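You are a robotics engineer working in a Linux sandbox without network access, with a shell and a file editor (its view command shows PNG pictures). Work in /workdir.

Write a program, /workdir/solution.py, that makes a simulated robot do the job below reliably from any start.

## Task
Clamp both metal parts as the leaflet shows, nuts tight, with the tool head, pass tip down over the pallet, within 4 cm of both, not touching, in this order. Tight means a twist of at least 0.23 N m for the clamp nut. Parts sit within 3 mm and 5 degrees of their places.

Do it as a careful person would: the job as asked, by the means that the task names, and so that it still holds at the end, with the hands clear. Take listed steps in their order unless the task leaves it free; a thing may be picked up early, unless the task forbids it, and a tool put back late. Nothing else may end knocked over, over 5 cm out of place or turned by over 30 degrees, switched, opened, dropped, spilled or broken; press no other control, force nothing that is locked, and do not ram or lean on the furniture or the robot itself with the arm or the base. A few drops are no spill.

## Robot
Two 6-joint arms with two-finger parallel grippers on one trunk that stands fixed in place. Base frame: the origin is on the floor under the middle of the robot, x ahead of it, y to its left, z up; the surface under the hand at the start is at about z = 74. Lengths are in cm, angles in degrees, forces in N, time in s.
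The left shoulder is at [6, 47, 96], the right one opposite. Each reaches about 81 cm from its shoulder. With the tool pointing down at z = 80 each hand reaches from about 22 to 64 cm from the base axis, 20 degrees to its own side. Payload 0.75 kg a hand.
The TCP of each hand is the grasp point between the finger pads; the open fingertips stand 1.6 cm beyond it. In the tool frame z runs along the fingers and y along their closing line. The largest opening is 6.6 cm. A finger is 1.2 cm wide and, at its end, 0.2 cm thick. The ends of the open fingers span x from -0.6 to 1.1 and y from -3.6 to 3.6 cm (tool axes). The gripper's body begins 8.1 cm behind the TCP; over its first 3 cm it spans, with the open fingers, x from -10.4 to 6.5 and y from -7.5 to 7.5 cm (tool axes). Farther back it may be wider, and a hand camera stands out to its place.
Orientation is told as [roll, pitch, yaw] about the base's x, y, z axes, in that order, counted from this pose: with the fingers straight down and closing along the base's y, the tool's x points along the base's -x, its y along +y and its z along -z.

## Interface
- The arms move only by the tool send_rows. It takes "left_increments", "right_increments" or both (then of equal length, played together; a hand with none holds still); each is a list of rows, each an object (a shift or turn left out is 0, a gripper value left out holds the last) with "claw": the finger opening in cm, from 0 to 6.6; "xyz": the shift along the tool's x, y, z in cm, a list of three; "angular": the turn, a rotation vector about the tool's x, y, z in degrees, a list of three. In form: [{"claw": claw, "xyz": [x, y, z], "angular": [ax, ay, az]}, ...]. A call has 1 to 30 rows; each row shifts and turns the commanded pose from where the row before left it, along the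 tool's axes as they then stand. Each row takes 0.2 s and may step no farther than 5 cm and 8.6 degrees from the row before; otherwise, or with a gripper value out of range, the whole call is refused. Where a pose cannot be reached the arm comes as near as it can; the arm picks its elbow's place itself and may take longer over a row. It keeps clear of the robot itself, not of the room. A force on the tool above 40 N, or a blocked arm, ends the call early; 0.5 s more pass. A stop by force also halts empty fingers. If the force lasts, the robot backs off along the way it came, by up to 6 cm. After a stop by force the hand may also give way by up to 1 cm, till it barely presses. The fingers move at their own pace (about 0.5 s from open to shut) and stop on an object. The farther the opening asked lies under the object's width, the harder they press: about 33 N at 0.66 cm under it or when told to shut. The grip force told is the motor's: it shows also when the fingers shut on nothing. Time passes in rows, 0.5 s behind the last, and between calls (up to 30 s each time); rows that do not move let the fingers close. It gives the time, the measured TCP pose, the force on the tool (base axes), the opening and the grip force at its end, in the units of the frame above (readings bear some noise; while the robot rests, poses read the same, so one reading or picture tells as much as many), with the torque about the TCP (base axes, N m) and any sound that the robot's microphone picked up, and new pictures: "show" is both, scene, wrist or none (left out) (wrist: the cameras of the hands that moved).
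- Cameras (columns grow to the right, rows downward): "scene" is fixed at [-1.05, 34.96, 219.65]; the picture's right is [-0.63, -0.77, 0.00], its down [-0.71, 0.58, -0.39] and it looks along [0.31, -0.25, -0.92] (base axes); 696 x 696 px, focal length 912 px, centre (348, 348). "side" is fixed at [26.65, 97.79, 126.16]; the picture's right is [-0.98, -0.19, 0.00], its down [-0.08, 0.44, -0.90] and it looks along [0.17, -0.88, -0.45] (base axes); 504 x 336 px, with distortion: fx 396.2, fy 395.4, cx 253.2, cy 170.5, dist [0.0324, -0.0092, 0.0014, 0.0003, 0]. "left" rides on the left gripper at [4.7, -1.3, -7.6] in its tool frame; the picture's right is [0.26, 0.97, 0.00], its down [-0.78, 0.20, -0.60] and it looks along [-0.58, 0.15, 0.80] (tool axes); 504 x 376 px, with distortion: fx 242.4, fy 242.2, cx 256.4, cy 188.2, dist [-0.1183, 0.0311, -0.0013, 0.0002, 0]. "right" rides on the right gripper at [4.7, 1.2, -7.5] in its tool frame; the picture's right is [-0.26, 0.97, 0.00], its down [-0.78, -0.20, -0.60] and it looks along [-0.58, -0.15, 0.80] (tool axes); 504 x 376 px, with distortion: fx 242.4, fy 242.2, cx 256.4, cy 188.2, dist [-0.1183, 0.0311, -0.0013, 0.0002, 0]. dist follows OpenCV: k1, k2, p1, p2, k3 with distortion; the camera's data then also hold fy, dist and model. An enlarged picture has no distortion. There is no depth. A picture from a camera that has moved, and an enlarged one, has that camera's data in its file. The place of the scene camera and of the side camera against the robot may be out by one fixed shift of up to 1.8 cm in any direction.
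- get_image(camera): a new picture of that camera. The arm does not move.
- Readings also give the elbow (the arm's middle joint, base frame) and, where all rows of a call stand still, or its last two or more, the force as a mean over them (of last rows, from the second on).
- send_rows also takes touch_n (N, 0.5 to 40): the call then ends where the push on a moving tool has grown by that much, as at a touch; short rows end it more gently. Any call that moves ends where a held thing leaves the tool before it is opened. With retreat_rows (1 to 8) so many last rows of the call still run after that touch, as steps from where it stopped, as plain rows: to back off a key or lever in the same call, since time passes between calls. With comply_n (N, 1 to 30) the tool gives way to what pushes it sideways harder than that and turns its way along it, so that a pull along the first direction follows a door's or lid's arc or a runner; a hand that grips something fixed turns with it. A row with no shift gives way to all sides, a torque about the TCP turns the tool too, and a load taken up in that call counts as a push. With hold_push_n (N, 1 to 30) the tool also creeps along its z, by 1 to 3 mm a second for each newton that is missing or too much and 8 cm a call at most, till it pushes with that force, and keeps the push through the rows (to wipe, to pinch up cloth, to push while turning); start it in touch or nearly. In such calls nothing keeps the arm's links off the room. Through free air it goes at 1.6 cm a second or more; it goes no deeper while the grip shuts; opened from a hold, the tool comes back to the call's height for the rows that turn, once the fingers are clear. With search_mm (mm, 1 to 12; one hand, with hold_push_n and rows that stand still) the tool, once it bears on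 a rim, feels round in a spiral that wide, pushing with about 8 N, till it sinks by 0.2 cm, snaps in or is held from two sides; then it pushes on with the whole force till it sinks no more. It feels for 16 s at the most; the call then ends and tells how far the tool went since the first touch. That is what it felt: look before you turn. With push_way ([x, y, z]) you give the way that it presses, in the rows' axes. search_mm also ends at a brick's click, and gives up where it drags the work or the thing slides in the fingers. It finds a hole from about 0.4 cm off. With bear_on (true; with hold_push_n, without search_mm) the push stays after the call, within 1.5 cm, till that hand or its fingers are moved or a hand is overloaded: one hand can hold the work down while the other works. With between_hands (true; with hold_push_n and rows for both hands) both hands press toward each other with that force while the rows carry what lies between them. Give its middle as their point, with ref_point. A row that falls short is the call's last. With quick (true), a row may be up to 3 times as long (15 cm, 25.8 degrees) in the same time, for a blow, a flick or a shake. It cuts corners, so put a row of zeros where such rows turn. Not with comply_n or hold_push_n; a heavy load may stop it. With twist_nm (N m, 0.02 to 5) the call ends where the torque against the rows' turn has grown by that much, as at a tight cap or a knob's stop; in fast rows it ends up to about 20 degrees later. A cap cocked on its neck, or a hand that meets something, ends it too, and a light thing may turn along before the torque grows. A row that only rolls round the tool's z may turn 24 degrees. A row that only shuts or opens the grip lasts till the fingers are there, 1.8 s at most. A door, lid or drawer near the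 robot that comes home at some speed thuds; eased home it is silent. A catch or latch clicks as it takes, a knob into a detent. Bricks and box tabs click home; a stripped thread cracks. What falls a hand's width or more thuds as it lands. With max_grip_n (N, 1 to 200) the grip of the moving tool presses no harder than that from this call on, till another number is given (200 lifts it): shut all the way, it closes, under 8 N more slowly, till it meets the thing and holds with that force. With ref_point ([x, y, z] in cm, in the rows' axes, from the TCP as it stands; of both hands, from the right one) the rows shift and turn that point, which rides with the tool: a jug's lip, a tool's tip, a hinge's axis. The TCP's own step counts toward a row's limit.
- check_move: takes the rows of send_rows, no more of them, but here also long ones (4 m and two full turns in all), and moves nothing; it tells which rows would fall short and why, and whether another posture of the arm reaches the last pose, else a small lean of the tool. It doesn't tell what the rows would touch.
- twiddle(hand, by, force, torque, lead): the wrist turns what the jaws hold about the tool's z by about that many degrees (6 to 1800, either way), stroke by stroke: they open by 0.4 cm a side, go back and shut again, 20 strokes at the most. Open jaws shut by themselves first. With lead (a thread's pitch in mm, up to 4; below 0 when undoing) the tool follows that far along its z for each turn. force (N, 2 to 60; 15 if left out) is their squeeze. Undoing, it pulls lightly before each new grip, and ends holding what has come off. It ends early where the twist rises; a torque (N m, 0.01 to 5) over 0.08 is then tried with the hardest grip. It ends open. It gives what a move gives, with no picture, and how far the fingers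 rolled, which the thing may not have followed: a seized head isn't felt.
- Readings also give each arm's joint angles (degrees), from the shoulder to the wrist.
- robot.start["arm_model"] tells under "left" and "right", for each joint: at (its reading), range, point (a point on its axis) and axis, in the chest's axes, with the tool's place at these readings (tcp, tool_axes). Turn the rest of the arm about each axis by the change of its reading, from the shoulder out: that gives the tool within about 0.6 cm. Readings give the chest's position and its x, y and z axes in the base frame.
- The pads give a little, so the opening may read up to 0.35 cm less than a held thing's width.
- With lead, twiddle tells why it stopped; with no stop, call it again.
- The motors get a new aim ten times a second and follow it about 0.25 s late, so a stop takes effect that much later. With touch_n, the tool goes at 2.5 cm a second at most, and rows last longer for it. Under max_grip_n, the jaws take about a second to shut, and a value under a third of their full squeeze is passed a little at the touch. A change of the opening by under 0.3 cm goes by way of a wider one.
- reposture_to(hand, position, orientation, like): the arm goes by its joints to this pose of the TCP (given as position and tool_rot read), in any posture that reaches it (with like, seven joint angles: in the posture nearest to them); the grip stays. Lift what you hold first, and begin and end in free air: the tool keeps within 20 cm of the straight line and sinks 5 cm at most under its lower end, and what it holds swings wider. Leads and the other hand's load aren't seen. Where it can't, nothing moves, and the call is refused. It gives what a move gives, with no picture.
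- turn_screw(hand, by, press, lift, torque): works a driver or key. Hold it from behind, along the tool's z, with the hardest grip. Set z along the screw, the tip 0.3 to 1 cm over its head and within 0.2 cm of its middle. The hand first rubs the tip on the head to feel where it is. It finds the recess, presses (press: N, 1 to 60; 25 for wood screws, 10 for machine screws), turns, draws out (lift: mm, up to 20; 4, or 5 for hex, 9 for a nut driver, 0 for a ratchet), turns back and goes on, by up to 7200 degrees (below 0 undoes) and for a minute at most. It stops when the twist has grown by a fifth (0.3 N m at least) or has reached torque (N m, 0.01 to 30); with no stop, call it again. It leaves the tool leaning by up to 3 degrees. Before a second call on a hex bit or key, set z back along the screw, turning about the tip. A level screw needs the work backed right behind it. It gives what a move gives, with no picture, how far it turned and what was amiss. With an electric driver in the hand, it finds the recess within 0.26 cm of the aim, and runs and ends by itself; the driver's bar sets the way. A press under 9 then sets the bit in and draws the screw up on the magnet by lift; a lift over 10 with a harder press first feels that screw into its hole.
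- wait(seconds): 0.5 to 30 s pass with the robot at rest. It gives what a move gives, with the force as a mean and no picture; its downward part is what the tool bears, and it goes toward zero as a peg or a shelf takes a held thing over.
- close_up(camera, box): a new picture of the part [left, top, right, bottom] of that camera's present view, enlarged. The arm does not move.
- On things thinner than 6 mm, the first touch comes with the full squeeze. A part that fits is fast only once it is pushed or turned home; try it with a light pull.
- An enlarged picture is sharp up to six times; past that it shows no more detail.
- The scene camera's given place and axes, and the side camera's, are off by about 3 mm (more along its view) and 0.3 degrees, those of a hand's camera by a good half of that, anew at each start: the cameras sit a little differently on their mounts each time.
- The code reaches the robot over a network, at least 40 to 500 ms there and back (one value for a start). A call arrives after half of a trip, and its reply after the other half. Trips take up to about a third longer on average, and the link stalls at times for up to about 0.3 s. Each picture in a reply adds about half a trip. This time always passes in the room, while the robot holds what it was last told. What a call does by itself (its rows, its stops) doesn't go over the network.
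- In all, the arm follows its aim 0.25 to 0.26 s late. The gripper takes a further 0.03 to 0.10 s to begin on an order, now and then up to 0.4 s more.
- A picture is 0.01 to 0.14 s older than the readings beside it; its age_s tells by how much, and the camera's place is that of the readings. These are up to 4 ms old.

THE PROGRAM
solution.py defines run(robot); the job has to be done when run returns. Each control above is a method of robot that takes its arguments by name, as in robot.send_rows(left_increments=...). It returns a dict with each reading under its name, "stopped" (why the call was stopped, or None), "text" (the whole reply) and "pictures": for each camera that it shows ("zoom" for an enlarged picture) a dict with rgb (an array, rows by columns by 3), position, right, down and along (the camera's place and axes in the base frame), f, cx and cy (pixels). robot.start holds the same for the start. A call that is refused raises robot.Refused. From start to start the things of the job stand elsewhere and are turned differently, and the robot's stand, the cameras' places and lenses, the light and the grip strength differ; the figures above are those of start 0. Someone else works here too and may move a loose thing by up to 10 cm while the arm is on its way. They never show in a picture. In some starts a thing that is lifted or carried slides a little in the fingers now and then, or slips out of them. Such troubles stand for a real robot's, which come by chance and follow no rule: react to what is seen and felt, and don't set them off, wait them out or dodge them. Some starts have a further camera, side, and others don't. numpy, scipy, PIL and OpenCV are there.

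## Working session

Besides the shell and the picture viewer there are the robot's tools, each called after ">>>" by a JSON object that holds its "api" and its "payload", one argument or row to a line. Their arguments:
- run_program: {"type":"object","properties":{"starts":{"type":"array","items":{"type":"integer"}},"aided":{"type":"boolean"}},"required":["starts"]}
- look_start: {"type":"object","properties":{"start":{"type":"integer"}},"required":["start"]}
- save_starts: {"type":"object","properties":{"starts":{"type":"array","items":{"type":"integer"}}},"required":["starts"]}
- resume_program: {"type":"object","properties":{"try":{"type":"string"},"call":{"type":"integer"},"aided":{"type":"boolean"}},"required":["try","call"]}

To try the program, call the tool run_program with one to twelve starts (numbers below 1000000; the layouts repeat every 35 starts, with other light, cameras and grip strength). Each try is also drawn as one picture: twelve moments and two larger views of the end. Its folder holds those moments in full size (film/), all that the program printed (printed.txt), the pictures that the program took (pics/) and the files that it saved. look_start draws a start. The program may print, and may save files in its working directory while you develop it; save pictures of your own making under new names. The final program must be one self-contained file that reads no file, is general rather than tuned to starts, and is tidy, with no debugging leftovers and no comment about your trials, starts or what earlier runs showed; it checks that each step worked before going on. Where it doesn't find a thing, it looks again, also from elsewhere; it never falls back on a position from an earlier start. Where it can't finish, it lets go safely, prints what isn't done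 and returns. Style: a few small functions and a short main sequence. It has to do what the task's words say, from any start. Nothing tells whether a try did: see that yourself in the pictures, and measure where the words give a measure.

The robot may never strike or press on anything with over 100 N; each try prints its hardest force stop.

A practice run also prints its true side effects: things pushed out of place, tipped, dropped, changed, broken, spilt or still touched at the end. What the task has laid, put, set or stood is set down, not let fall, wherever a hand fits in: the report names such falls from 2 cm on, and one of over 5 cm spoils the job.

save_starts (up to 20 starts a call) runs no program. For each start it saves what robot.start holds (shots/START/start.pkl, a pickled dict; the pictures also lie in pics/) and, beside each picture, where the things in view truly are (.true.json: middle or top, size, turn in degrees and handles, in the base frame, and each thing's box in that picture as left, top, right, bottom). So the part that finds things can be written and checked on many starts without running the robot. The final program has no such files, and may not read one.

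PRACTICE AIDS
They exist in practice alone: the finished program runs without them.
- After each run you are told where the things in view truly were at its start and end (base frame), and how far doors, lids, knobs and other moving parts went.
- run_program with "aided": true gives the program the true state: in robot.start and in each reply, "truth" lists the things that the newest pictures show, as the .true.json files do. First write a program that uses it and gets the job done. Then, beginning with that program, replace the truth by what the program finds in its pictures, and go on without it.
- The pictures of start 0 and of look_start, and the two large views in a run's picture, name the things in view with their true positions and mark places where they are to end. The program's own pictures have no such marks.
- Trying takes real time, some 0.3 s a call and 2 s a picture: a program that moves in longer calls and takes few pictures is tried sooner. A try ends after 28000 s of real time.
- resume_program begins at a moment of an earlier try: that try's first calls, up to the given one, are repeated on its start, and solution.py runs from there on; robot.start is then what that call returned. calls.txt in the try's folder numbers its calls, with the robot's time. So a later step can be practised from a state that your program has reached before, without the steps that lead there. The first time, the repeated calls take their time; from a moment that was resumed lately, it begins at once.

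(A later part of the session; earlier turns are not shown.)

```bash
cd /workdir; cat src/a_geometry.py src/a_z_note.py src/e_arm.py
```

```text
"""Set up a machining pallet as its leaflet shows, then pass the tool head over it.

The hand cameras do all the measuring: drawn models of the pallet and the parts are fitted to the edges in
their pictures. Lengths are in cm, angles in degrees, and a pose is a 4 x 4 matrix or a stack of them.
"""
import copy
import functools
import itertools
from dataclasses import dataclass

import cv2
import numpy as np
from scipy.optimize import lsq_linear
from scipy.spatial import ConvexHull
from scipy.spatial.transform import Rotation

cv2.setNumThreads(1)
TABLE = 74.0
UP = np.array([0.0, 0.0, 1.0])


class Failed(Exception):
    """A step did not work."""


# ---------------------------------------------------------------- poses

def stack(*parts):
    return np.stack(np.broadcast_arrays(*parts), -1).astype(float)


def pose(position=(0, 0, 0), rotation=np.eye(3)):
    matrix = np.zeros(np.broadcast_shapes(np.shape(position)[:-1], np.shape(rotation)[:-2]) + (4, 4))
    matrix[..., :3, :3], matrix[..., :3, 3], matrix[..., 3, 3] = rotation, position, 1
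    return matrix


def shift(x=0.0, y=0.0, z=0.0):
    return pose(stack(x, y, z))


def turn(x=0.0, y=0.0, z=0.0):
    """The pose that turns by this rotation vector."""
    vector = np.radians(stack(x, y, z))
    return pose(rotation=Rotation.from_rotvec(vector.reshape(-1, 3)).as_matrix().reshape(vector.shape + (3,)))


def turn_of(matrix):
    vectors = Rotation.from_matrix(matrix[..., :3, :3].reshape(-1, 3, 3)).as_rotvec()
    return np.degrees(vectors).reshape(matrix.shape[:-2] + (3,))


def spot(matrix):
    return matrix[..., :3, 3]


def axis(matrix, index):
    return matrix[..., :3, index]


def inverse(matrix):
    return pose(rotation=np.swapaxes(matrix[..., :3, :3], -1, -2)) @ pose(-spot(matrix))


def apply(matrix, points):
    points = np.asarray(points, float)
    return points @ np.swapaxes(matrix[..., :3, :3], -1, -2) + (spot(matrix)[..., None, :] if points.ndim > 1
                                                                else spot(matrix))


def about(pivot, motion):
    """The motion (three shifts, three turns) taken about a pivot."""
    return pose(pivot + motion[..., :3]) @ turn(*np.moveaxis(motion[..., 3:], -1, 0)) @ pose(-pivot)


def blend(start, end, shares):
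    """Poses on the straight way from one pose to another."""
    motion = np.r_[spot(end) - spot(start), turn_of(end @ inverse(start))]
    return about(spot(start), np.outer(shares, motion)) @ start


def length(vectors):
    return np.linalg.norm(vectors, axis=-1)


def unit(vectors):
    return np.asarray(vectors, float) / np.maximum(length(vectors), 1e-9)[..., None]


def dot(a, b):
    return np.sum(a * b, -1)


def angle(a, b):
    return np.degrees(np.arccos(np.clip(dot(unit(a), unit(b)), -1, 1)))


def heading(vector):
    return np.degrees(np.arctan2(vector[..., 1], vector[..., 0]))


def wrap(degrees):
    return (degrees + 180) % 360 - 180


def distance(a, b):
    return length(spot(a) - spot(b))


def turn_between(a, b):
    return length(turn_of(inverse(a) @ b))


# DEV-BEGIN
import os, pickle, time, sys, types, traceback
__name__ = 'sol'
NOTES = {'n': 0, 'calls': 0, 't': 0.0}


def note(*words, view=None, items=()):
    def text(w):
        if isinstance(w, np.ndarray):
            return np.array2string(w, precision=2, suppress_small=True, floatmode='fixed')
        return f'{w:.2f}' if isinstance(w, (float, np.floating)) else str(w)
    tag = ''
    if view is not None and not os.environ.get('NOPICS'):
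        NOTES['n'] += 1
        tag = f' #{NOTES["n"]}'
        im = np.ascontiguousarray(view.rgb[:, :, ::-1])
        for k, (sh, pl) in enumerate(items):
            for p in view.edges(sh, pl)[1]:
                cv2.circle(im, tuple(int(round(c)) for c in p * 16), 9, [(0, 255, 0), (0, 0, 255), (255, 255, 0)][k % 3], -1, cv2.LINE_AA, 4)
        cv2.putText(im, f'{NOTES["n"]} {words[0]} {text(words[1]) if len(words) > 1 else ""}', (3, 14), 0, .5, (0, 255, 255))
        os.makedirs('dbg', exist_ok=True)
        cv2.imwrite(f'dbg/{NOTES["n"]:03d}.jpg', im, [cv2.IMWRITE_JPEG_QUALITY, 90])
        pickle.dump(dict(png=cv2.imencode('.png', view.rgb)[1], f=view.f, centre=view.centre, camera=view.camera, blockers=[(shape_key(s), p, m) for s, p, m in view.blockers], items=[(shape_key(s), p) for s, p in items], words=words), open(f'dbg/{NOTES["n"]:03d}.pkl', 'wb')) if NOTES.get('keep') else None
    with open('log.txt', 'a') as f:
        f.write(f'[{NOTES["calls"]} {NOTES["t"]:.0f}s] ' + ' '.join(text(w) for w in words) + tag + '\n')


def all_shapes():
    return [PALLET, LEAFLET, PLATE, *BOARDS] + [k.shape for k in STOCK]


def shape_key(s):
    return all_shapes().index(s) if s in all_shapes() else s


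class Recorder:
    def __init__(self, robot):
        self.robot, self.start, self.Refused = robot, robot.start, robot.Refused
        self.file = open('calls.pkl', 'wb')
        self.dump('start', {}, robot.start)

    def dump(self, name, kw, reply):
        slim = dict(reply)
        slim['pictures'] = {}
        pickle.dump((name, kw, slim), self.file)
        self.file.flush()

    def __getattr__(self, name):
        def call(**kw):
            reply = getattr(self.robot, name)(**kw)
            NOTES['calls'] += 1
            NOTES['t'] = reply.get('time_s', NOTES['t'])
            self.dump(name, kw, reply)
            return reply
        return call


def publish():
    module = types.ModuleType('sol')
    module.__dict__.update(globals())
    sys.modules['sol'] = module


def guarded(function):
    def run(robot):
        publish()
        open('log.txt', 'w').close()
        start = time.process_time()
        try:
            function(Recorder(robot))
        except Exception as error:
            note(traceback.format_exc())
            print('ERR', repr(error)[:100])
        note('cpu', time.process_time() - start)
    return run
# DEV-END


# ---------------------------------------------------------------- arms

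UPPER_ARM, FOREARM, WRIST, CRANK = 30.59, 30.0, 19.97, 11.3
LIMITS = np.array([[-170, 170], [-100, 67], [34, 165], [-120, 120], [12, 122], [-170, 170]])
MOUNTS = {'left': pose((4.712, -1.251, -7.471)) @ turn(-31.168, -23.956, 72.464),
          'right': pose((4.727, 1.252, -7.599)) @ turn(-25.667, -33.353, 100.806)}
OPEN, TRUNK = 6.6, 18.0


def tool_at(shoulder, joints):
    """The tool's pose. The joints: waist, shoulder, elbow, forearm roll, wrist pitch, twist."""
    waist, lift, bend, roll, pitch, twist = np.moveaxis(joints, -1, 0)
    elbow = pose(shoulder) @ turn(z=waist) @ turn(y=lift + CRANK - 90) @ shift(x=UPPER_ARM) @ turn(y=bend - CRANK)
    return elbow @ shift(x=FOREARM) @ turn(x=roll) @ turn(y=pitch) @ shift(x=WRIST) @ turn(x=twist) @ turn(y=90)


def posture(shoulder, tool):
    """The joints' angles, axes and places for a pose of the tool; beyond its reach the elbow is straight."""
    x, y, z = (axis(tool, k) for k in range(3))
    wrist = spot(tool) - WRIST * z
    arm = wrist - shoulder
    span = length(arm)
    slope = np.arcsin(arm[..., 2] / span)
    upper, fore = (np.arccos(np.clip((a * a + span * span - b * b) / (2 * a * span), -1, 1))
                   for a, b in ((UPPER_ARM, FOREARM), (FOREARM, UPPER_ARM)))
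    out = unit(arm * (1, 1, 0))
    side = np.cross(UP, out)
    forearm = out * np.cos(fore - slope)[..., None] - UP * np.sin(fore - slope)[..., None]
    joints = stack(heading(arm), 90 - CRANK - np.degrees(slope + upper), np.degrees(upper + fore) + CRANK,
                   np.degrees(np.arctan2(dot(z, side), -dot(z, np.cross(forearm, side)))), angle(z, forearm),
                   np.degrees(np.arctan2(dot(forearm, y), -dot(forearm, x))))
    axes = stack(UP, side, side, forearm, unit(np.cross(forearm, z)), z)
    return joints, axes, stack(shoulder, shoulder, wrist - FOREARM * forearm, wrist, wrist, wrist)


def read_pose(reply, side):
    rotation = Rotation.from_euler('xyz', reply[side + '_tool_rot'], degrees=True).as_matrix()
    return pose(reply[side + '_position'], rotation @ np.diag([-1.0, 1.0, -1.0]))


class Misreading:
    """How the hand truly lies against its reading. A Kalman filter learns it from views of the pallet.

    Its state: turns about the joints' axes at the tool, offsets of the joints, of the base and of the tool,
    and a rest that holds only near the pose of the last view.
    """
    SPREAD = np.array([1, 1.5, 1.5, 3.5, 1.5, 1.5] + [0.3] * 6 + [2, 2, 0.4, 0.4, 0.4, 3]
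                      + [0.15] * 3 + [0.3] * 3 + [0.15] * 3 + [0.4] * 3)
    MIDDLE = np.array([45.0, 0.0, 80.0])

    def __init__(self, shoulder):
        self.shoulder, self.last = shoulder, np.eye(4)
        self.state, self.doubt = np.zeros(30), np.diag(self.SPREAD ** 2)

    def nearness(self, read):
        return np.exp(-distance(read, self.last) / 25 - turn_between(read, self.last) / 90)

    def slopes(self, read, nearness):
        _, axes, points = posture(self.shoulder, read)
        swing = np.radians(np.cross(axes, spot(read)[..., None] - points, axis=-2))
        own, none = read[..., :3, :3], 0 * read[..., :3, :3]
        same = none + np.eye(3)
        lever = np.radians(np.cross(same, (spot(read) - self.MIDDLE)[..., None], axis=-2))
        near = same * np.asarray(nearness)[..., None, None]
        return np.block([[0 * axes, swing, same, lever, own, none, near, none],
                         [axes, axes, none, same, none, own, none, near]])

    def true(self, read):
        return about(spot(read), self.slopes(read, self.nearness(read)) @ self.state) @ read

    def reading(self, true, rounds=3):
        read = true
        for _ in range(rounds):
            read = read @ inverse(self.true(read)) @ true
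        return read

    def spread(self, read):
        """How unsure the true pose is: three shifts and three turns."""
        nearness = self.nearness(read)
        slopes = self.slopes(read, nearness)
        return np.sqrt(np.diag(slopes @ self.doubt @ slopes.T) + (1 - nearness ** 2) * self.SPREAD[24:] ** 2)

    def drop_base_offset(self):
        """Forget the base's offset along the table, and tell how all that was seen moves with that."""
        offset = self.state[12:18] * (1, 1, 0, 0, 0, 1)
        self.state[12:18] -= offset
        return inverse(about(self.MIDDLE, offset))

    def learn(self, read, true, information, pivot):
        """Take in that the hand truly lay there; the information is about its motion round the pivot."""
        keep = np.r_[np.ones(24), np.full(6, self.nearness(read))]
        self.state, self.last = self.state * keep, read
        self.doubt = self.doubt * np.outer(keep, keep) + np.diag((1 - keep ** 2) * self.SPREAD ** 2)
        believed = self.true(read)
        miss = np.r_[spot(true) - spot(believed), turn_of(true @ inverse(believed))]
        carry = np.eye(6)
        carry[:3, 3:] = np.radians(np.cross(np.eye(3), pivot - spot(believed))).T
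        noise = np.linalg.inv(carry.T @ information @ carry + 1e-3 * np.eye(6)) + np.diag([0.02] * 3 + [0.06] * 3) ** 2
        slopes = self.slopes(read, 1.0)
        gain = self.doubt @ slopes.T @ np.linalg.inv(slopes @ self.doubt @ slopes.T + noise)
        self.state, self.doubt = self.state + gain @ miss, self.doubt - gain @ slopes @ self.doubt


class Arm:
    """One arm with its gripper and camera. Poses given to it are true ones; aim and read are the robot's."""

    def __init__(self, robot, side):
        self.robot, self.side = robot, side
        self.sign = 1 if side == 'left' else -1
        self.shoulder = np.array([6.0, 47.0 * self.sign, 96.0])
        self.misreading, self.mount = Misreading(self.shoulder), MOUNTS[side]
        self.lens = robot.start['pictures'][side]
        self.take(robot.start)
        self.aim, self.slack = self.read, np.zeros(6)
        self.told_mount = inverse(self.read) @ camera_of(self.lens)

    def take(self, reply):
        self.reply, self.read = reply, read_pose(reply, self.side)
        self.width = reply[self.side + '_grip_width']

    @property
    def tool(self):
        return self.misreading.true(self.read)

    def joints(self, read):
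        return posture(self.shoulder, read)[0]

    def lag(self, joints, slack):
        """How far the joints trail their aims; slack runs from -1 to 1 with the way they last moved."""
        load = length((spot(tool_at(self.shoulder, joints)) - self.shoulder)[..., :2])[..., None] / 20 - 1.55
        bias = np.array([0, 0, 0.1, 0, -0.1, 0]) + load * np.array([0, -0.55, 0, 0, 0, 0])
        return bias + slack * (np.array([0.17, 0.8, 0.35, 0.08, 0.15, 0.08]) + load * np.array([0, 0.3, 0, 0, 0, 0]))

    def send(self, rows, aim, **options):
        """Send rows that end at this aim. Tells why the arm did not get there, if it did not."""
        self.take(self.robot.send_rows(**{self.side + '_increments': rows}, **options))
        stopped = self.reply['stopped'] or ('out of reach' if 'out of reach' in self.reply['text'] else None)
        note('STOP', self.side, stopped[:110], spot(self.read)) if stopped else None
        self.aim, self.slack = (self.read, np.zeros(6)) if stopped else (aim, self.slack)
        return stopped

    def play(self, aims, claw=None):
        """Send the arm through these aims, with the fingers set anew at the outset if an opening is given."""
        steps = []
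        for before, after in zip([self.aim, *aims], aims):
            count = int(max(distance(before, after) / 4.8, turn_between(before, after) / 8.3)) + 1
            steps.extend(blend(before, after, np.arange(1, count + 1) / count))
        for first in range(0, len(steps), 30):
            batch = np.array(steps[first:first + 30])
            moves = inverse(np.array([self.aim, *batch[:-1]])) @ batch
            rows = [{'xyz': spot(move).tolist(), 'angular': turn_of(move).tolist()} for move in moves]
            if claw is not None:
                rows[0]['claw'] = float(np.clip(claw, 0, OPEN))
            stopped = self.send(rows, batch[-1])
            if stopped:
                return stopped
        return None

    def follow(self, path, claw=None):
        """Move through free air along a path of readings, leading each joint by its friction."""
        joints = self.joints(np.array([self.read, *path]))
        joints[:, 2] = np.maximum(joints[:, 2], LIMITS[2, 0] - 6)
        marks, slacks = joints[0], []
        for now in joints[1:]:
            moved = np.abs(now - marks) > 0.07
            self.slack, marks = np.where(moved, np.sign(now - marks), self.slack), np.where(moved, now, marks)
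            slacks.append(self.slack)
        aims = tool_at(self.shoulder, joints[1:] + self.lag(joints[1:], np.array(slacks)))
        stopped = self.play([*aims, aims[-1]], claw)
        if not stopped:
            self.aim = self.aim_to_stay()
        return stopped

    def aim_to_stay(self):
        """The aim that goes with the present reading while nothing touches the hand."""
        joints = self.joints(self.read)
        return tool_at(self.shoulder, joints + self.lag(joints, self.slack))

    def push(self):
        """How far the hand is held up over its aim; each cm makes about 5 N."""
        return self.aim_to_stay()[2, 3] - self.aim[2, 3]

    def relax(self):
        self.slack = np.zeros(6)
        self.play([self.aim_to_stay()] * 2)

    def nudge(self, goal, point):
        """Move towards a pose close by, so that above all this point, which rides with the tool, gets there.

        The wrist does it, with the shoulder for the way down, as a joint that turns back first has to take up its
        play. The elbow is kept taut against a push from below.
        """
        joints, axes, pivots = posture(self.shoulder, self.read)
        motion, weights = goal @ inverse(self.tool), np.array([30, 30, 12, 1, 1, 1])
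        slopes = np.vstack([np.radians(np.cross(axes, point[:, None] - pivots, axis=0)), axes])
        wanted = np.r_[apply(motion, point) - point, turn_of(motion)]
        used, change = [1, 3 if joints[4] > 30 else 0, 4, 5], np.zeros(6)
        change[used] = lsq_linear(weights[:, None] * slopes[:, used], weights * wanted, ([0, -2, -2, -4], [2, 2, 2, 4])).x
        slack = np.where(np.abs(change) > 0.05, np.sign(change), self.slack)
        slack[1:3] = 1
        change += self.lag(joints, slack) - self.lag(joints, self.slack)
        self.slack = slack
        return self.play([tool_at(self.shoulder, self.joints(self.aim) + change)] * 2)

    def grip(self, width):
        self.play([self.aim] * 3, width)

    def roll(self, twist, step=23.5, claw=None, **options):
        """Turn the last joint to this angle, once the fingers have got to their opening if one is given."""
        degrees = twist - self.joints(self.aim)[5]
        count = int(abs(degrees) / step) + 1
        rows = [{'claw': claw}] * (claw is not None) + [{'angular': [0, 0, degrees / count]}] * count
        return self.send(rows + [{'xyz': [0, 0, 0]}], self.aim @ turn(z=degrees), **options)

    def swing(self, start, end, step=3.5):
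        """Readings on the way that the joints take from one pose to another, the height changing evenly."""
        joints = self.joints(np.array([start, end]))
        shares = np.linspace(0, 1, 41)
        poses = tool_at(self.shoulder, joints[0] + np.outer(shares, joints[1] - joints[0]))
        pace = max(distance(poses[:-1], poses[1:]).max() / step, turn_between(poses[:-1], poses[1:]).max() / 7.5)
        count = int(40 * pace) + 1
        shares = np.arange(1, count + 1) / count
        poses = tool_at(self.shoulder, joints[0] + np.outer(shares, joints[1] - joints[0]))
        poses[:, 2, 3] = start[2, 3] + shares * (end[2, 3] - start[2, 3])
        return poses

    def look(self, points=None, blockers=()):
        """A picture that these points fill, or the whole view."""
        size = np.array(self.lens['rgb'].shape[1::-1], float)
        low, high = np.zeros(2), size
        if points is not None:
            local = apply(inverse(self.tool @ self.mount), points)
            flat = local[:, :2] / np.maximum(local[:, 2:], 1)
            flat *= 1 + self.lens['dist'][0] * np.minimum(dot(flat, flat), 1)[:, None]
            pixels = np.clip(flat * self.lens['f'] + (self.lens['cx'], self.lens['cy']), 0, size)
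            half = size / 2 * np.clip(np.max(np.ptp(pixels, axis=0) / size), 0.2, 1)
            low = np.clip((pixels.min(0) + pixels.max(0)) / 2 - half, 0, size - 2 * half)
            high = low + 2 * half
        picture = self.robot.close_up(camera=self.side, box=[int(c) for c in (*low, *high)])['pictures']['zoom']
        self.read = camera_of(picture) @ inverse(self.told_mount)
        return View(picture, self.tool @ self.mount, [(hand_shape(self.width), self.tool, 0.1), *blockers])
```

```bash
cd /workdir; cat src/f_bench.py src/i_plan.py
```

```text
# ---------------------------------------------------------------- the bench and moving over it

GRID = stack(np.arange(15, 100, 0.5)[:, None], np.arange(-80, 80, 0.5)[None], TABLE + BOARD / 2)


def on_grid(chart, points):
    """The values that a chart of GRID has at these points."""
    cells = np.clip(np.rint(2 * (points - GRID[0, 0])[..., :2]), 0, np.array(chart.shape) - 1).astype(int)
    return chart[cells[..., 0], cells[..., 1]]


class Relief:
    """The height of what stands on the table: finely for the fingers, and with more room for the rest."""
    CORNER, STEP, CELLS = np.array([10.0, -85.0]), 0.25, np.array([380, 680])

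    def __init__(self, placed):
        self.height = np.full(self.CELLS, TABLE, np.float32)
        for shape, place in placed:
            for corners, planes in zip(shape.corners, shape.solids):
                self.add(apply(place, corners), planes @ inverse(place))
        self.fine, self.wide = (cv2.dilate(self.height, cv2.getStructuringElement(cv2.MORPH_ELLIPSE, (n, n)))
                                for n in (3, 11))
        self.sure = cv2.erode(self.height, np.ones((5, 5)))

    def add(self, corners, planes):
        low, high = self.cell(corners.min(0)), self.cell(corners.max(0)) + 1
        xs, ys = (self.CORNER[k] + self.STEP * np.arange(low[k], high[k]) for k in (0, 1))
        rest = stack(xs[:, None], ys[None], 1) @ planes[:, [0, 1, 3]].T - 0.08
        ups = planes[:, 2]
        top = np.min(-rest[..., ups > 0.05] / ups[ups > 0.05], -1, initial=corners[:, 2].max())
        inside = (rest + top[..., None] * ups < 0.01).all(-1)
        patch = self.height[low[0]:high[0], low[1]:high[1]]
        patch[inside] = np.maximum(patch, top)[inside]

    def cell(self, points):
        return np.clip(np.rint((points[..., :2] - self.CORNER) / self.STEP).astype(int), 0, self.CELLS - 1)

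    def level(self, point):
        """The height of the table or the board under a point."""
        return min(self.height[tuple(self.cell(point))], TABLE + BOARD)

    def over(self, points, layer):
        cells = self.cell(points)
        return points[..., 2] - layer[cells[..., 0], cells[..., 1]]

    def settling(self, points):
        """How far these points have to rise so that they neither float nor lie in the ground."""
        ground = np.minimum([self.sure, self.wide], TABLE + DECK)
        return np.clip(0, *(-self.over(points, layer).min() for layer in ground))

    def clearance(self, tools, width):
        """How far the hand stands over what is under it."""
        return np.minimum(self.over(apply(tools, finger_points(width)), self.fine).min(-1),
                          self.over(apply(tools, body_points(width)), self.wide).min(-1) - 0.7)


def round_section(width, back, count):
    corners = finger_section(width, back)
    return np.linspace(corners, np.roll(corners, 1, axis=1), count, endpoint=False).reshape(-1, 3)


def finger_points(width):
    return np.vstack([round_section(width, back, 2 + (back > 2)) for back in (0, 0.5, 1.1, 1.8, 2.6, 3.5)])


def body_points(width):
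    blocks = [(np.linspace(-2, 3.5, 3), np.linspace(-7.5, 7.5, 8), (-8.1,)), ((5, 6.5), (-3, -1, 1, 3), (-7.2, -10)),
              (np.linspace(-11, -4, 4), np.linspace(-4, 4, 5), (-10.2,)), ((-11, 4), (-4, 0, 4), (-14.2, -19))]
    return np.vstack([round_section(width, back, 2) for back in (5, 7)]
                     + [list(itertools.product(*block)) for block in blocks])


class Bench:
    """All that is known: the arms, the pallet's pose, the fixtures as shapes with poses, and the things.

    floor is the fixtures' relief; table and bare chart the table's top and where that was seen bare; misses
    are the tool's poses in which a grasp failed.
    """

    def __init__(self, arms):
        self.arms, self.pallet, self.floor = arms, None, None
        self.fixtures, self.things, self.misses = [], [], []
        self.table, self.bare = np.zeros(GRID.shape[:2], np.uint8), np.zeros(GRID.shape[:2], bool)

    def loose(self, kind=None):
        return [thing for thing in self.things if kind in (None, thing.kind) and thing.place is not None and not thing.fitted]

    def placed(self, *without):
        return self.fixtures + [(thing.kind.shape, thing.place) for thing in self.things
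                                if thing not in without and thing.place is not None]

    def blockers(self, margin, *without):
        return [(shape, place, margin) for shape, place in self.placed(*without) if shape is not PLATE]

    def relief(self, *without):
        return Relief(self.placed(*without))

    def move_pallet(self, place):
        """Take in that the pallet, with all that is fitted to it, stands about there."""
        place = pose((*spot(place)[:2], TABLE)) @ turn(z=heading(axis(place, 0)))
        for thing in self.things:
            if thing.fitted:
                thing.place = place @ inverse(self.pallet) @ thing.place
        self.fixtures = [(PALLET, place)] + self.fixtures[1:]
        self.pallet, self.floor = place, Relief(self.fixtures)


def frame(centre, radius):
    """Points that frame a ball in a picture."""
    return centre + radius * np.vstack([np.eye(3), -np.eye(3)])


def stance(arm, point, lean=0.0, twist=0.0):
    """The tool at a point, pointing down but for its lean away from the shoulder."""
    point = np.asarray(point, float)
    return pose(point) @ turn(z=heading(point - arm.shoulder)) @ turn(y=180 - lean) @ turn(z=twist)


def strain(arm, tools):
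    """How awkward these poses are for the arm: nothing in the middle of its ranges, infinite out of them."""
    joints = arm.joints(arm.misreading.reading(tools, 1))
    room = np.minimum(joints - LIMITS[:, 0], LIMITS[:, 1] - joints) / (10, 10, 20, 40, 20, 40)
    rear = apply(tools, [(0, 0, -WRIST), (-10, 0, -12), (6, 0, -9), (0, -7, -9), (0, 7, -9)])[..., 0].min(-1)
    room = np.concatenate([room, (rear[..., None] - TRUNK) / 3], -1)
    return np.where(room.min(-1) > 0, np.sum(np.maximum(1 - room, 0) ** 2, -1), np.inf)


def line(start, end, step):
    count = int(max(distance(start, end) / step, turn_between(start, end) / (2.2 * step))) + 1
    return blend(start, end, np.arange(1, count + 1) / count)


def raised(tool, height):
    return shift(z=max(0.0, height - tool[2, 3])) @ tool


def way_to(arm, goal, relief, load, width):
    """Readings on the way up, across and down to a goal, no higher than it takes to pass over all there is."""
    start, end = arm.read, arm.misreading.reading(goal)
    lowest = TABLE + 6.5 * (length((spot(end) - spot(start))[:2]) > 6)
    for height in np.arange(min(start[2, 3], end[2, 3]), 118, 1.0):
        first, last = raised(start, height), raised(end, height)
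        probe = arm.misreading.true(arm.swing(first, last, 1.5))
        points = apply(probe, np.vstack([finger_points(width), body_points(width), load]))
        if relief.over(points, relief.wide).min() > 1.2 and points[..., 2].min() > lowest:
            up = [*line(start, first, 3), first] if distance(start, first) > 0.1 else []
            down = [last, *line(last, end, 2.5)] if distance(last, end) > 0.1 else []
            return up, [*arm.swing(first, last), *down]
    raise Failed('there is no free way for the hand')


def travel(arm, goal, relief, load=np.zeros((0, 3)), claw=None):
    """Go to the goal over all that stands on the way, with a load's points in the hand or the fingers set anew."""
    width = arm.width
    for _ in range(3):
        up, onward = way_to(arm, goal, relief, load, max(width, claw or 0))
        if up and claw is not None and abs(claw - arm.width) > 0.2:
            stopped = arm.follow(up) or arm.follow(onward, claw)
        else:
            stopped = arm.follow(up + onward, claw)
        if len(load) and abs(arm.width - width) > 0.45:
            raise Failed('the load slipped out')
        if not stopped:
            return
        easier = stance(arm, arm.shoulder + 45 * unit((spot(arm.read) - arm.shoulder) * (2, 1, 0)))
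        arm.follow(line(arm.read, pose(3 * UP + 2 * unit(spot(easier) - spot(arm.read))) @ arm.read, 1.0))
    raise Failed(f'the {arm.side} arm is stopped on its way')


def glide(arm, goal, step=0.6, claw=None):
    """Go straight to a goal close by."""
    return arm.follow(line(arm.read, arm.misreading.reading(goal), step), claw)


def backed_off(tool, way):
    """The tool moved up by this way, square to the line that the fingers close on."""
    across = axis(tool, 1)
    return pose(way * unit(UP - across * across[2])) @ tool


def settle(arm, goal, point):
    """Come down to a goal in small steps. Tells how far a point of the tool is then from where it should be."""
    glide(arm, backed_off(goal, 0.7))
    for gap in (0.25, 0, 0):
        arm.nudge(backed_off(goal, gap), apply(arm.tool, point))
        miss = apply(arm.tool, point) - apply(goal, point)
        if length(miss[:2]) < 0.07 and miss[2] < 0.12:
            break
    note('settled', miss, turn_of(arm.tool @ inverse(goal)))
    return length(miss)


def park(bench, arm):
    goal = stance(arm, (28, 52 * arm.sign, 100))
    if distance(arm.tool, goal) > 5:
        travel(arm, goal, bench.relief())


def take_turn(bench, arm):
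    """Get the other arm out of this one's way."""
    for other in bench.arms:
        if other is not arm and other.tool[1, 3] * other.sign < 42:
            park(bench, other)


def viewpoint(arm, point, reach, relief, twist=None, lean=None):
    """A pose from which the camera sees the point past the fingers, from this far and as steeply as it can."""
    leans, twists = (grid.ravel() for grid in np.meshgrid(np.arange(-25, 56, 5.0), np.arange(-135, 136, 15.0)))
    ray = arm.mount[:3, :3] @ unit([0, -0.45, 1])
    tools = stance(arm, point, leans, twists) @ pose(-spot(arm.mount) - reach * ray)
    cost = angle(tools[:, :3, :3] @ ray, -UP) / 20 if lean is None else np.abs(leans - lean) / 10
    cost += np.abs(twists - 15 * arm.sign) / 150 if twist is None else np.abs(twists - twist) / 20
    room = relief.over(apply(tools, np.vstack([finger_points(OPEN), body_points(OPEN)])), relief.wide).min(-1)
    cost += strain(arm, tools) + np.where(room > 2, 0, np.inf)
    return tools[cost.argmin()] if np.isfinite(cost.min()) else None


# ---------------------------------------------------------------- choosing hands, grasps and stops on the way

MOVE_COST = 3.0


def tool_costs(arm, tools, widths, relief, rise=4.0, most_lean=56):
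    """How bad each of these poses is for taking or leaving a thing, with a straight rise above it."""
    costs = np.full(len(tools), np.inf)
    lean, slant = angle(axis(tools, 2), -UP), np.abs(90 - angle(axis(tools, 1), UP))
    span = length(apply(tools, (0, 0, -WRIST)) - arm.shoulder)
    chosen = np.flatnonzero((lean < most_lean) & (slant < 36) & (span < UPPER_ARM + FOREARM + 1))
    if not len(chosen):
        return costs
    costs[chosen] = np.maximum(strain(arm, tools[chosen]), strain(arm, shift(z=rise) @ tools[chosen]))
    sight = angle(tools[:, :3, :3] @ unit(PINCH - spot(arm.mount)), -UP)
    costs += (lean / 32) ** 2 + (slant / 14) ** 2 + (np.maximum(sight - 35, 0) / 40) ** 2
    for width in np.unique(widths):
        chosen = np.flatnonzero(np.isfinite(costs) & (widths == width))
        tight, wide = (relief.clearance(tools[chosen], min(width + more, OPEN)) for more in (0.6, 1.8))
        room = relief.over(apply(tools[chosen], body_points(width)), relief.wide).min(-1)
        costs[chosen] += np.select([(tight < -0.6) | (room < 0.4), tight < 0], [np.inf, 4 - 40 * tight]) + 1.5 * (wide < 0)
        costs[chosen] += np.clip(2.2 - room, 0, 2) ** 2 + np.abs(arm.joints(tools[chosen])[:, 5]) / 600
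    return costs


@dataclass
class Goal:
    """The poses that a thing is to be brought to in one grasp, the free rise over them, and the most lean."""
    places: list
    rise: float = 4.0
    most_lean: float = 56


def leaving_costs(bench, kind, goal, relief):
    """For each arm and grasp: the least cost of holding the thing at the goal."""
    widths = np.repeat(kind.widths, len(kind.symmetries))
    costs = [np.max([tool_costs(arm, (place @ kind.symmetries @ kind.grasps[:, None]).reshape(-1, 4, 4), widths,
                                relief, goal.rise, goal.most_lean) for place in goal.places], 0) for arm in bench.arms]
    return np.reshape(costs, (-1, len(kind.symmetries))).min(1)


def taking_costs(bench, thing, relief):
    """For each arm and grasp: the least cost of taking the thing where it lies, and the tool's pose for that."""
    kind = thing.kind
    tools = thing.place @ kind.symmetries @ kind.grasps[:, None, None] @ SLANTED[:, None]
    tools = tools.reshape(len(kind.grasps), -1, 4, 4)
    widths = np.repeat(kind.widths, tools.shape[1])
    costs = np.repeat(kind.costs, len(kind.symmetries), 1)
    for missed in bench.misses:
        if length(spot(missed) - thing.middle) < kind.radius + 3:
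            costs += 3 * np.exp(-(turn_between(missed, tools) / 30) ** 2 - (distance(missed, tools) / 2) ** 2)
    costs = np.vstack([costs + tool_costs(arm, tools.reshape(-1, 4, 4), widths, relief).reshape(costs.shape)
                       for arm in bench.arms])
    return costs.min(1), tools[np.arange(len(costs)) % len(tools), costs.argmin(1)]


def free_spots(bench, relief, radius, middle=(38, 0), count=10):
    """Roomy spots on the table or on a board, first those near the middle."""
    cells = np.stack(np.meshgrid(*map(np.arange, relief.CELLS), indexing='ij'), -1)
    points = np.dstack([relief.CORNER + relief.STEP * cells, relief.height])
    bare = on_grid(cv2.morphologyEx(bench.bare.astype(np.uint8), cv2.MORPH_CLOSE, np.ones((7, 7))) & bench.table, points)
    flats = (bare & (np.abs(relief.height - level) < 0.2) for level in (TABLE, TABLE + BOARD))
    room = sum(cv2.distanceTransform(flat, cv2.DIST_L2, 5) for flat in flats)[::2, ::2].ravel() * relief.STEP
    points = points[::2, ::2].reshape(-1, 3)
    worth = np.minimum(room - radius, 3) - length((points[:, :2] - middle) * (0.12, 0.2))
    worth[(room < radius + 0.8) | (points[:, 0] > 64) | (np.abs(points[:, 1]) > 60)] = -np.inf
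    spots = []
    while len(spots) < count and np.isfinite(worth.max()):
        spots.append(points[worth.argmax()])
        worth[length(points - spots[-1]) < 3.5 + len(spots)] = -np.inf
    return spots


def stopovers(bench, kind, relief, lying, *where):
    """Poses in which the thing can be put down to be taken up anew."""
    return [pose(point) @ turn(z=yaw) @ rest for point in free_spots(bench, relief, min(kind.radius, 5), *where)
            for rest in kind.rests[:2 if lying else 1] for yaw in kind.yaws(rest)[::2]
            if relief.over(apply(pose(point) @ turn(z=yaw) @ rest, kind.points), relief.wide).min() > -0.1]


@dataclass
class Move:
    """One carry: the arm, the tool's pose for taking, the width it grips, and the stopover (None for the goal)."""
    cost: float
    arm: Arm
    tool: np.ndarray
    width: float
    stopover: np.ndarray


def plan_move(bench, thing, goal):
    """The first carry of the cheapest series that brings the thing to the goal."""
    kind, relief = thing.kind, bench.relief(thing)
    thing.place = shift(z=bench.floor.settling(apply(thing.place, kind.points))) @ thing.place
    taking, tools = taking_costs(bench, thing, relief)
    onward = leaving_costs(bench, kind, goal, relief)
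    targets = [None] * len(onward)
    if (taking + onward).min() > MOVE_COST + taking.min() + onward.min():
        upright = (thing.place @ kind.symmetries)[:, 2, 2].max() > 0.8
        poses = stopovers(bench, kind, relief, not upright)
        costs = np.reshape([leaving_costs(bench, kind, Goal([place]), relief) for place in poses], (-1, len(onward)))
        for _ in range(3 if poses else 0):
            via = costs + (costs + np.tile(kind.costs[:, 0], 2) + onward).min(1)[:, None] + MOVE_COST
            targets = [poses[k] if better else old
                       for k, better, old in zip(via.argmin(0), via.min(0) < onward, targets)]
            onward = np.minimum(onward, via.min(0))
    best = np.argmin(taking + onward)
    return Move((taking + onward)[best], bench.arms[best // len(kind.grasps)], tools[best],
                kind.widths[best % len(kind.grasps)], targets[best])


def seat_goal(bench, seat):
    return Goal([bench.pallet @ seat.place], seat.entry + 3, 47)


def pass_goal(bench):
    return Goal([bench.pallet @ place for place in PASS], 3, 85)
```

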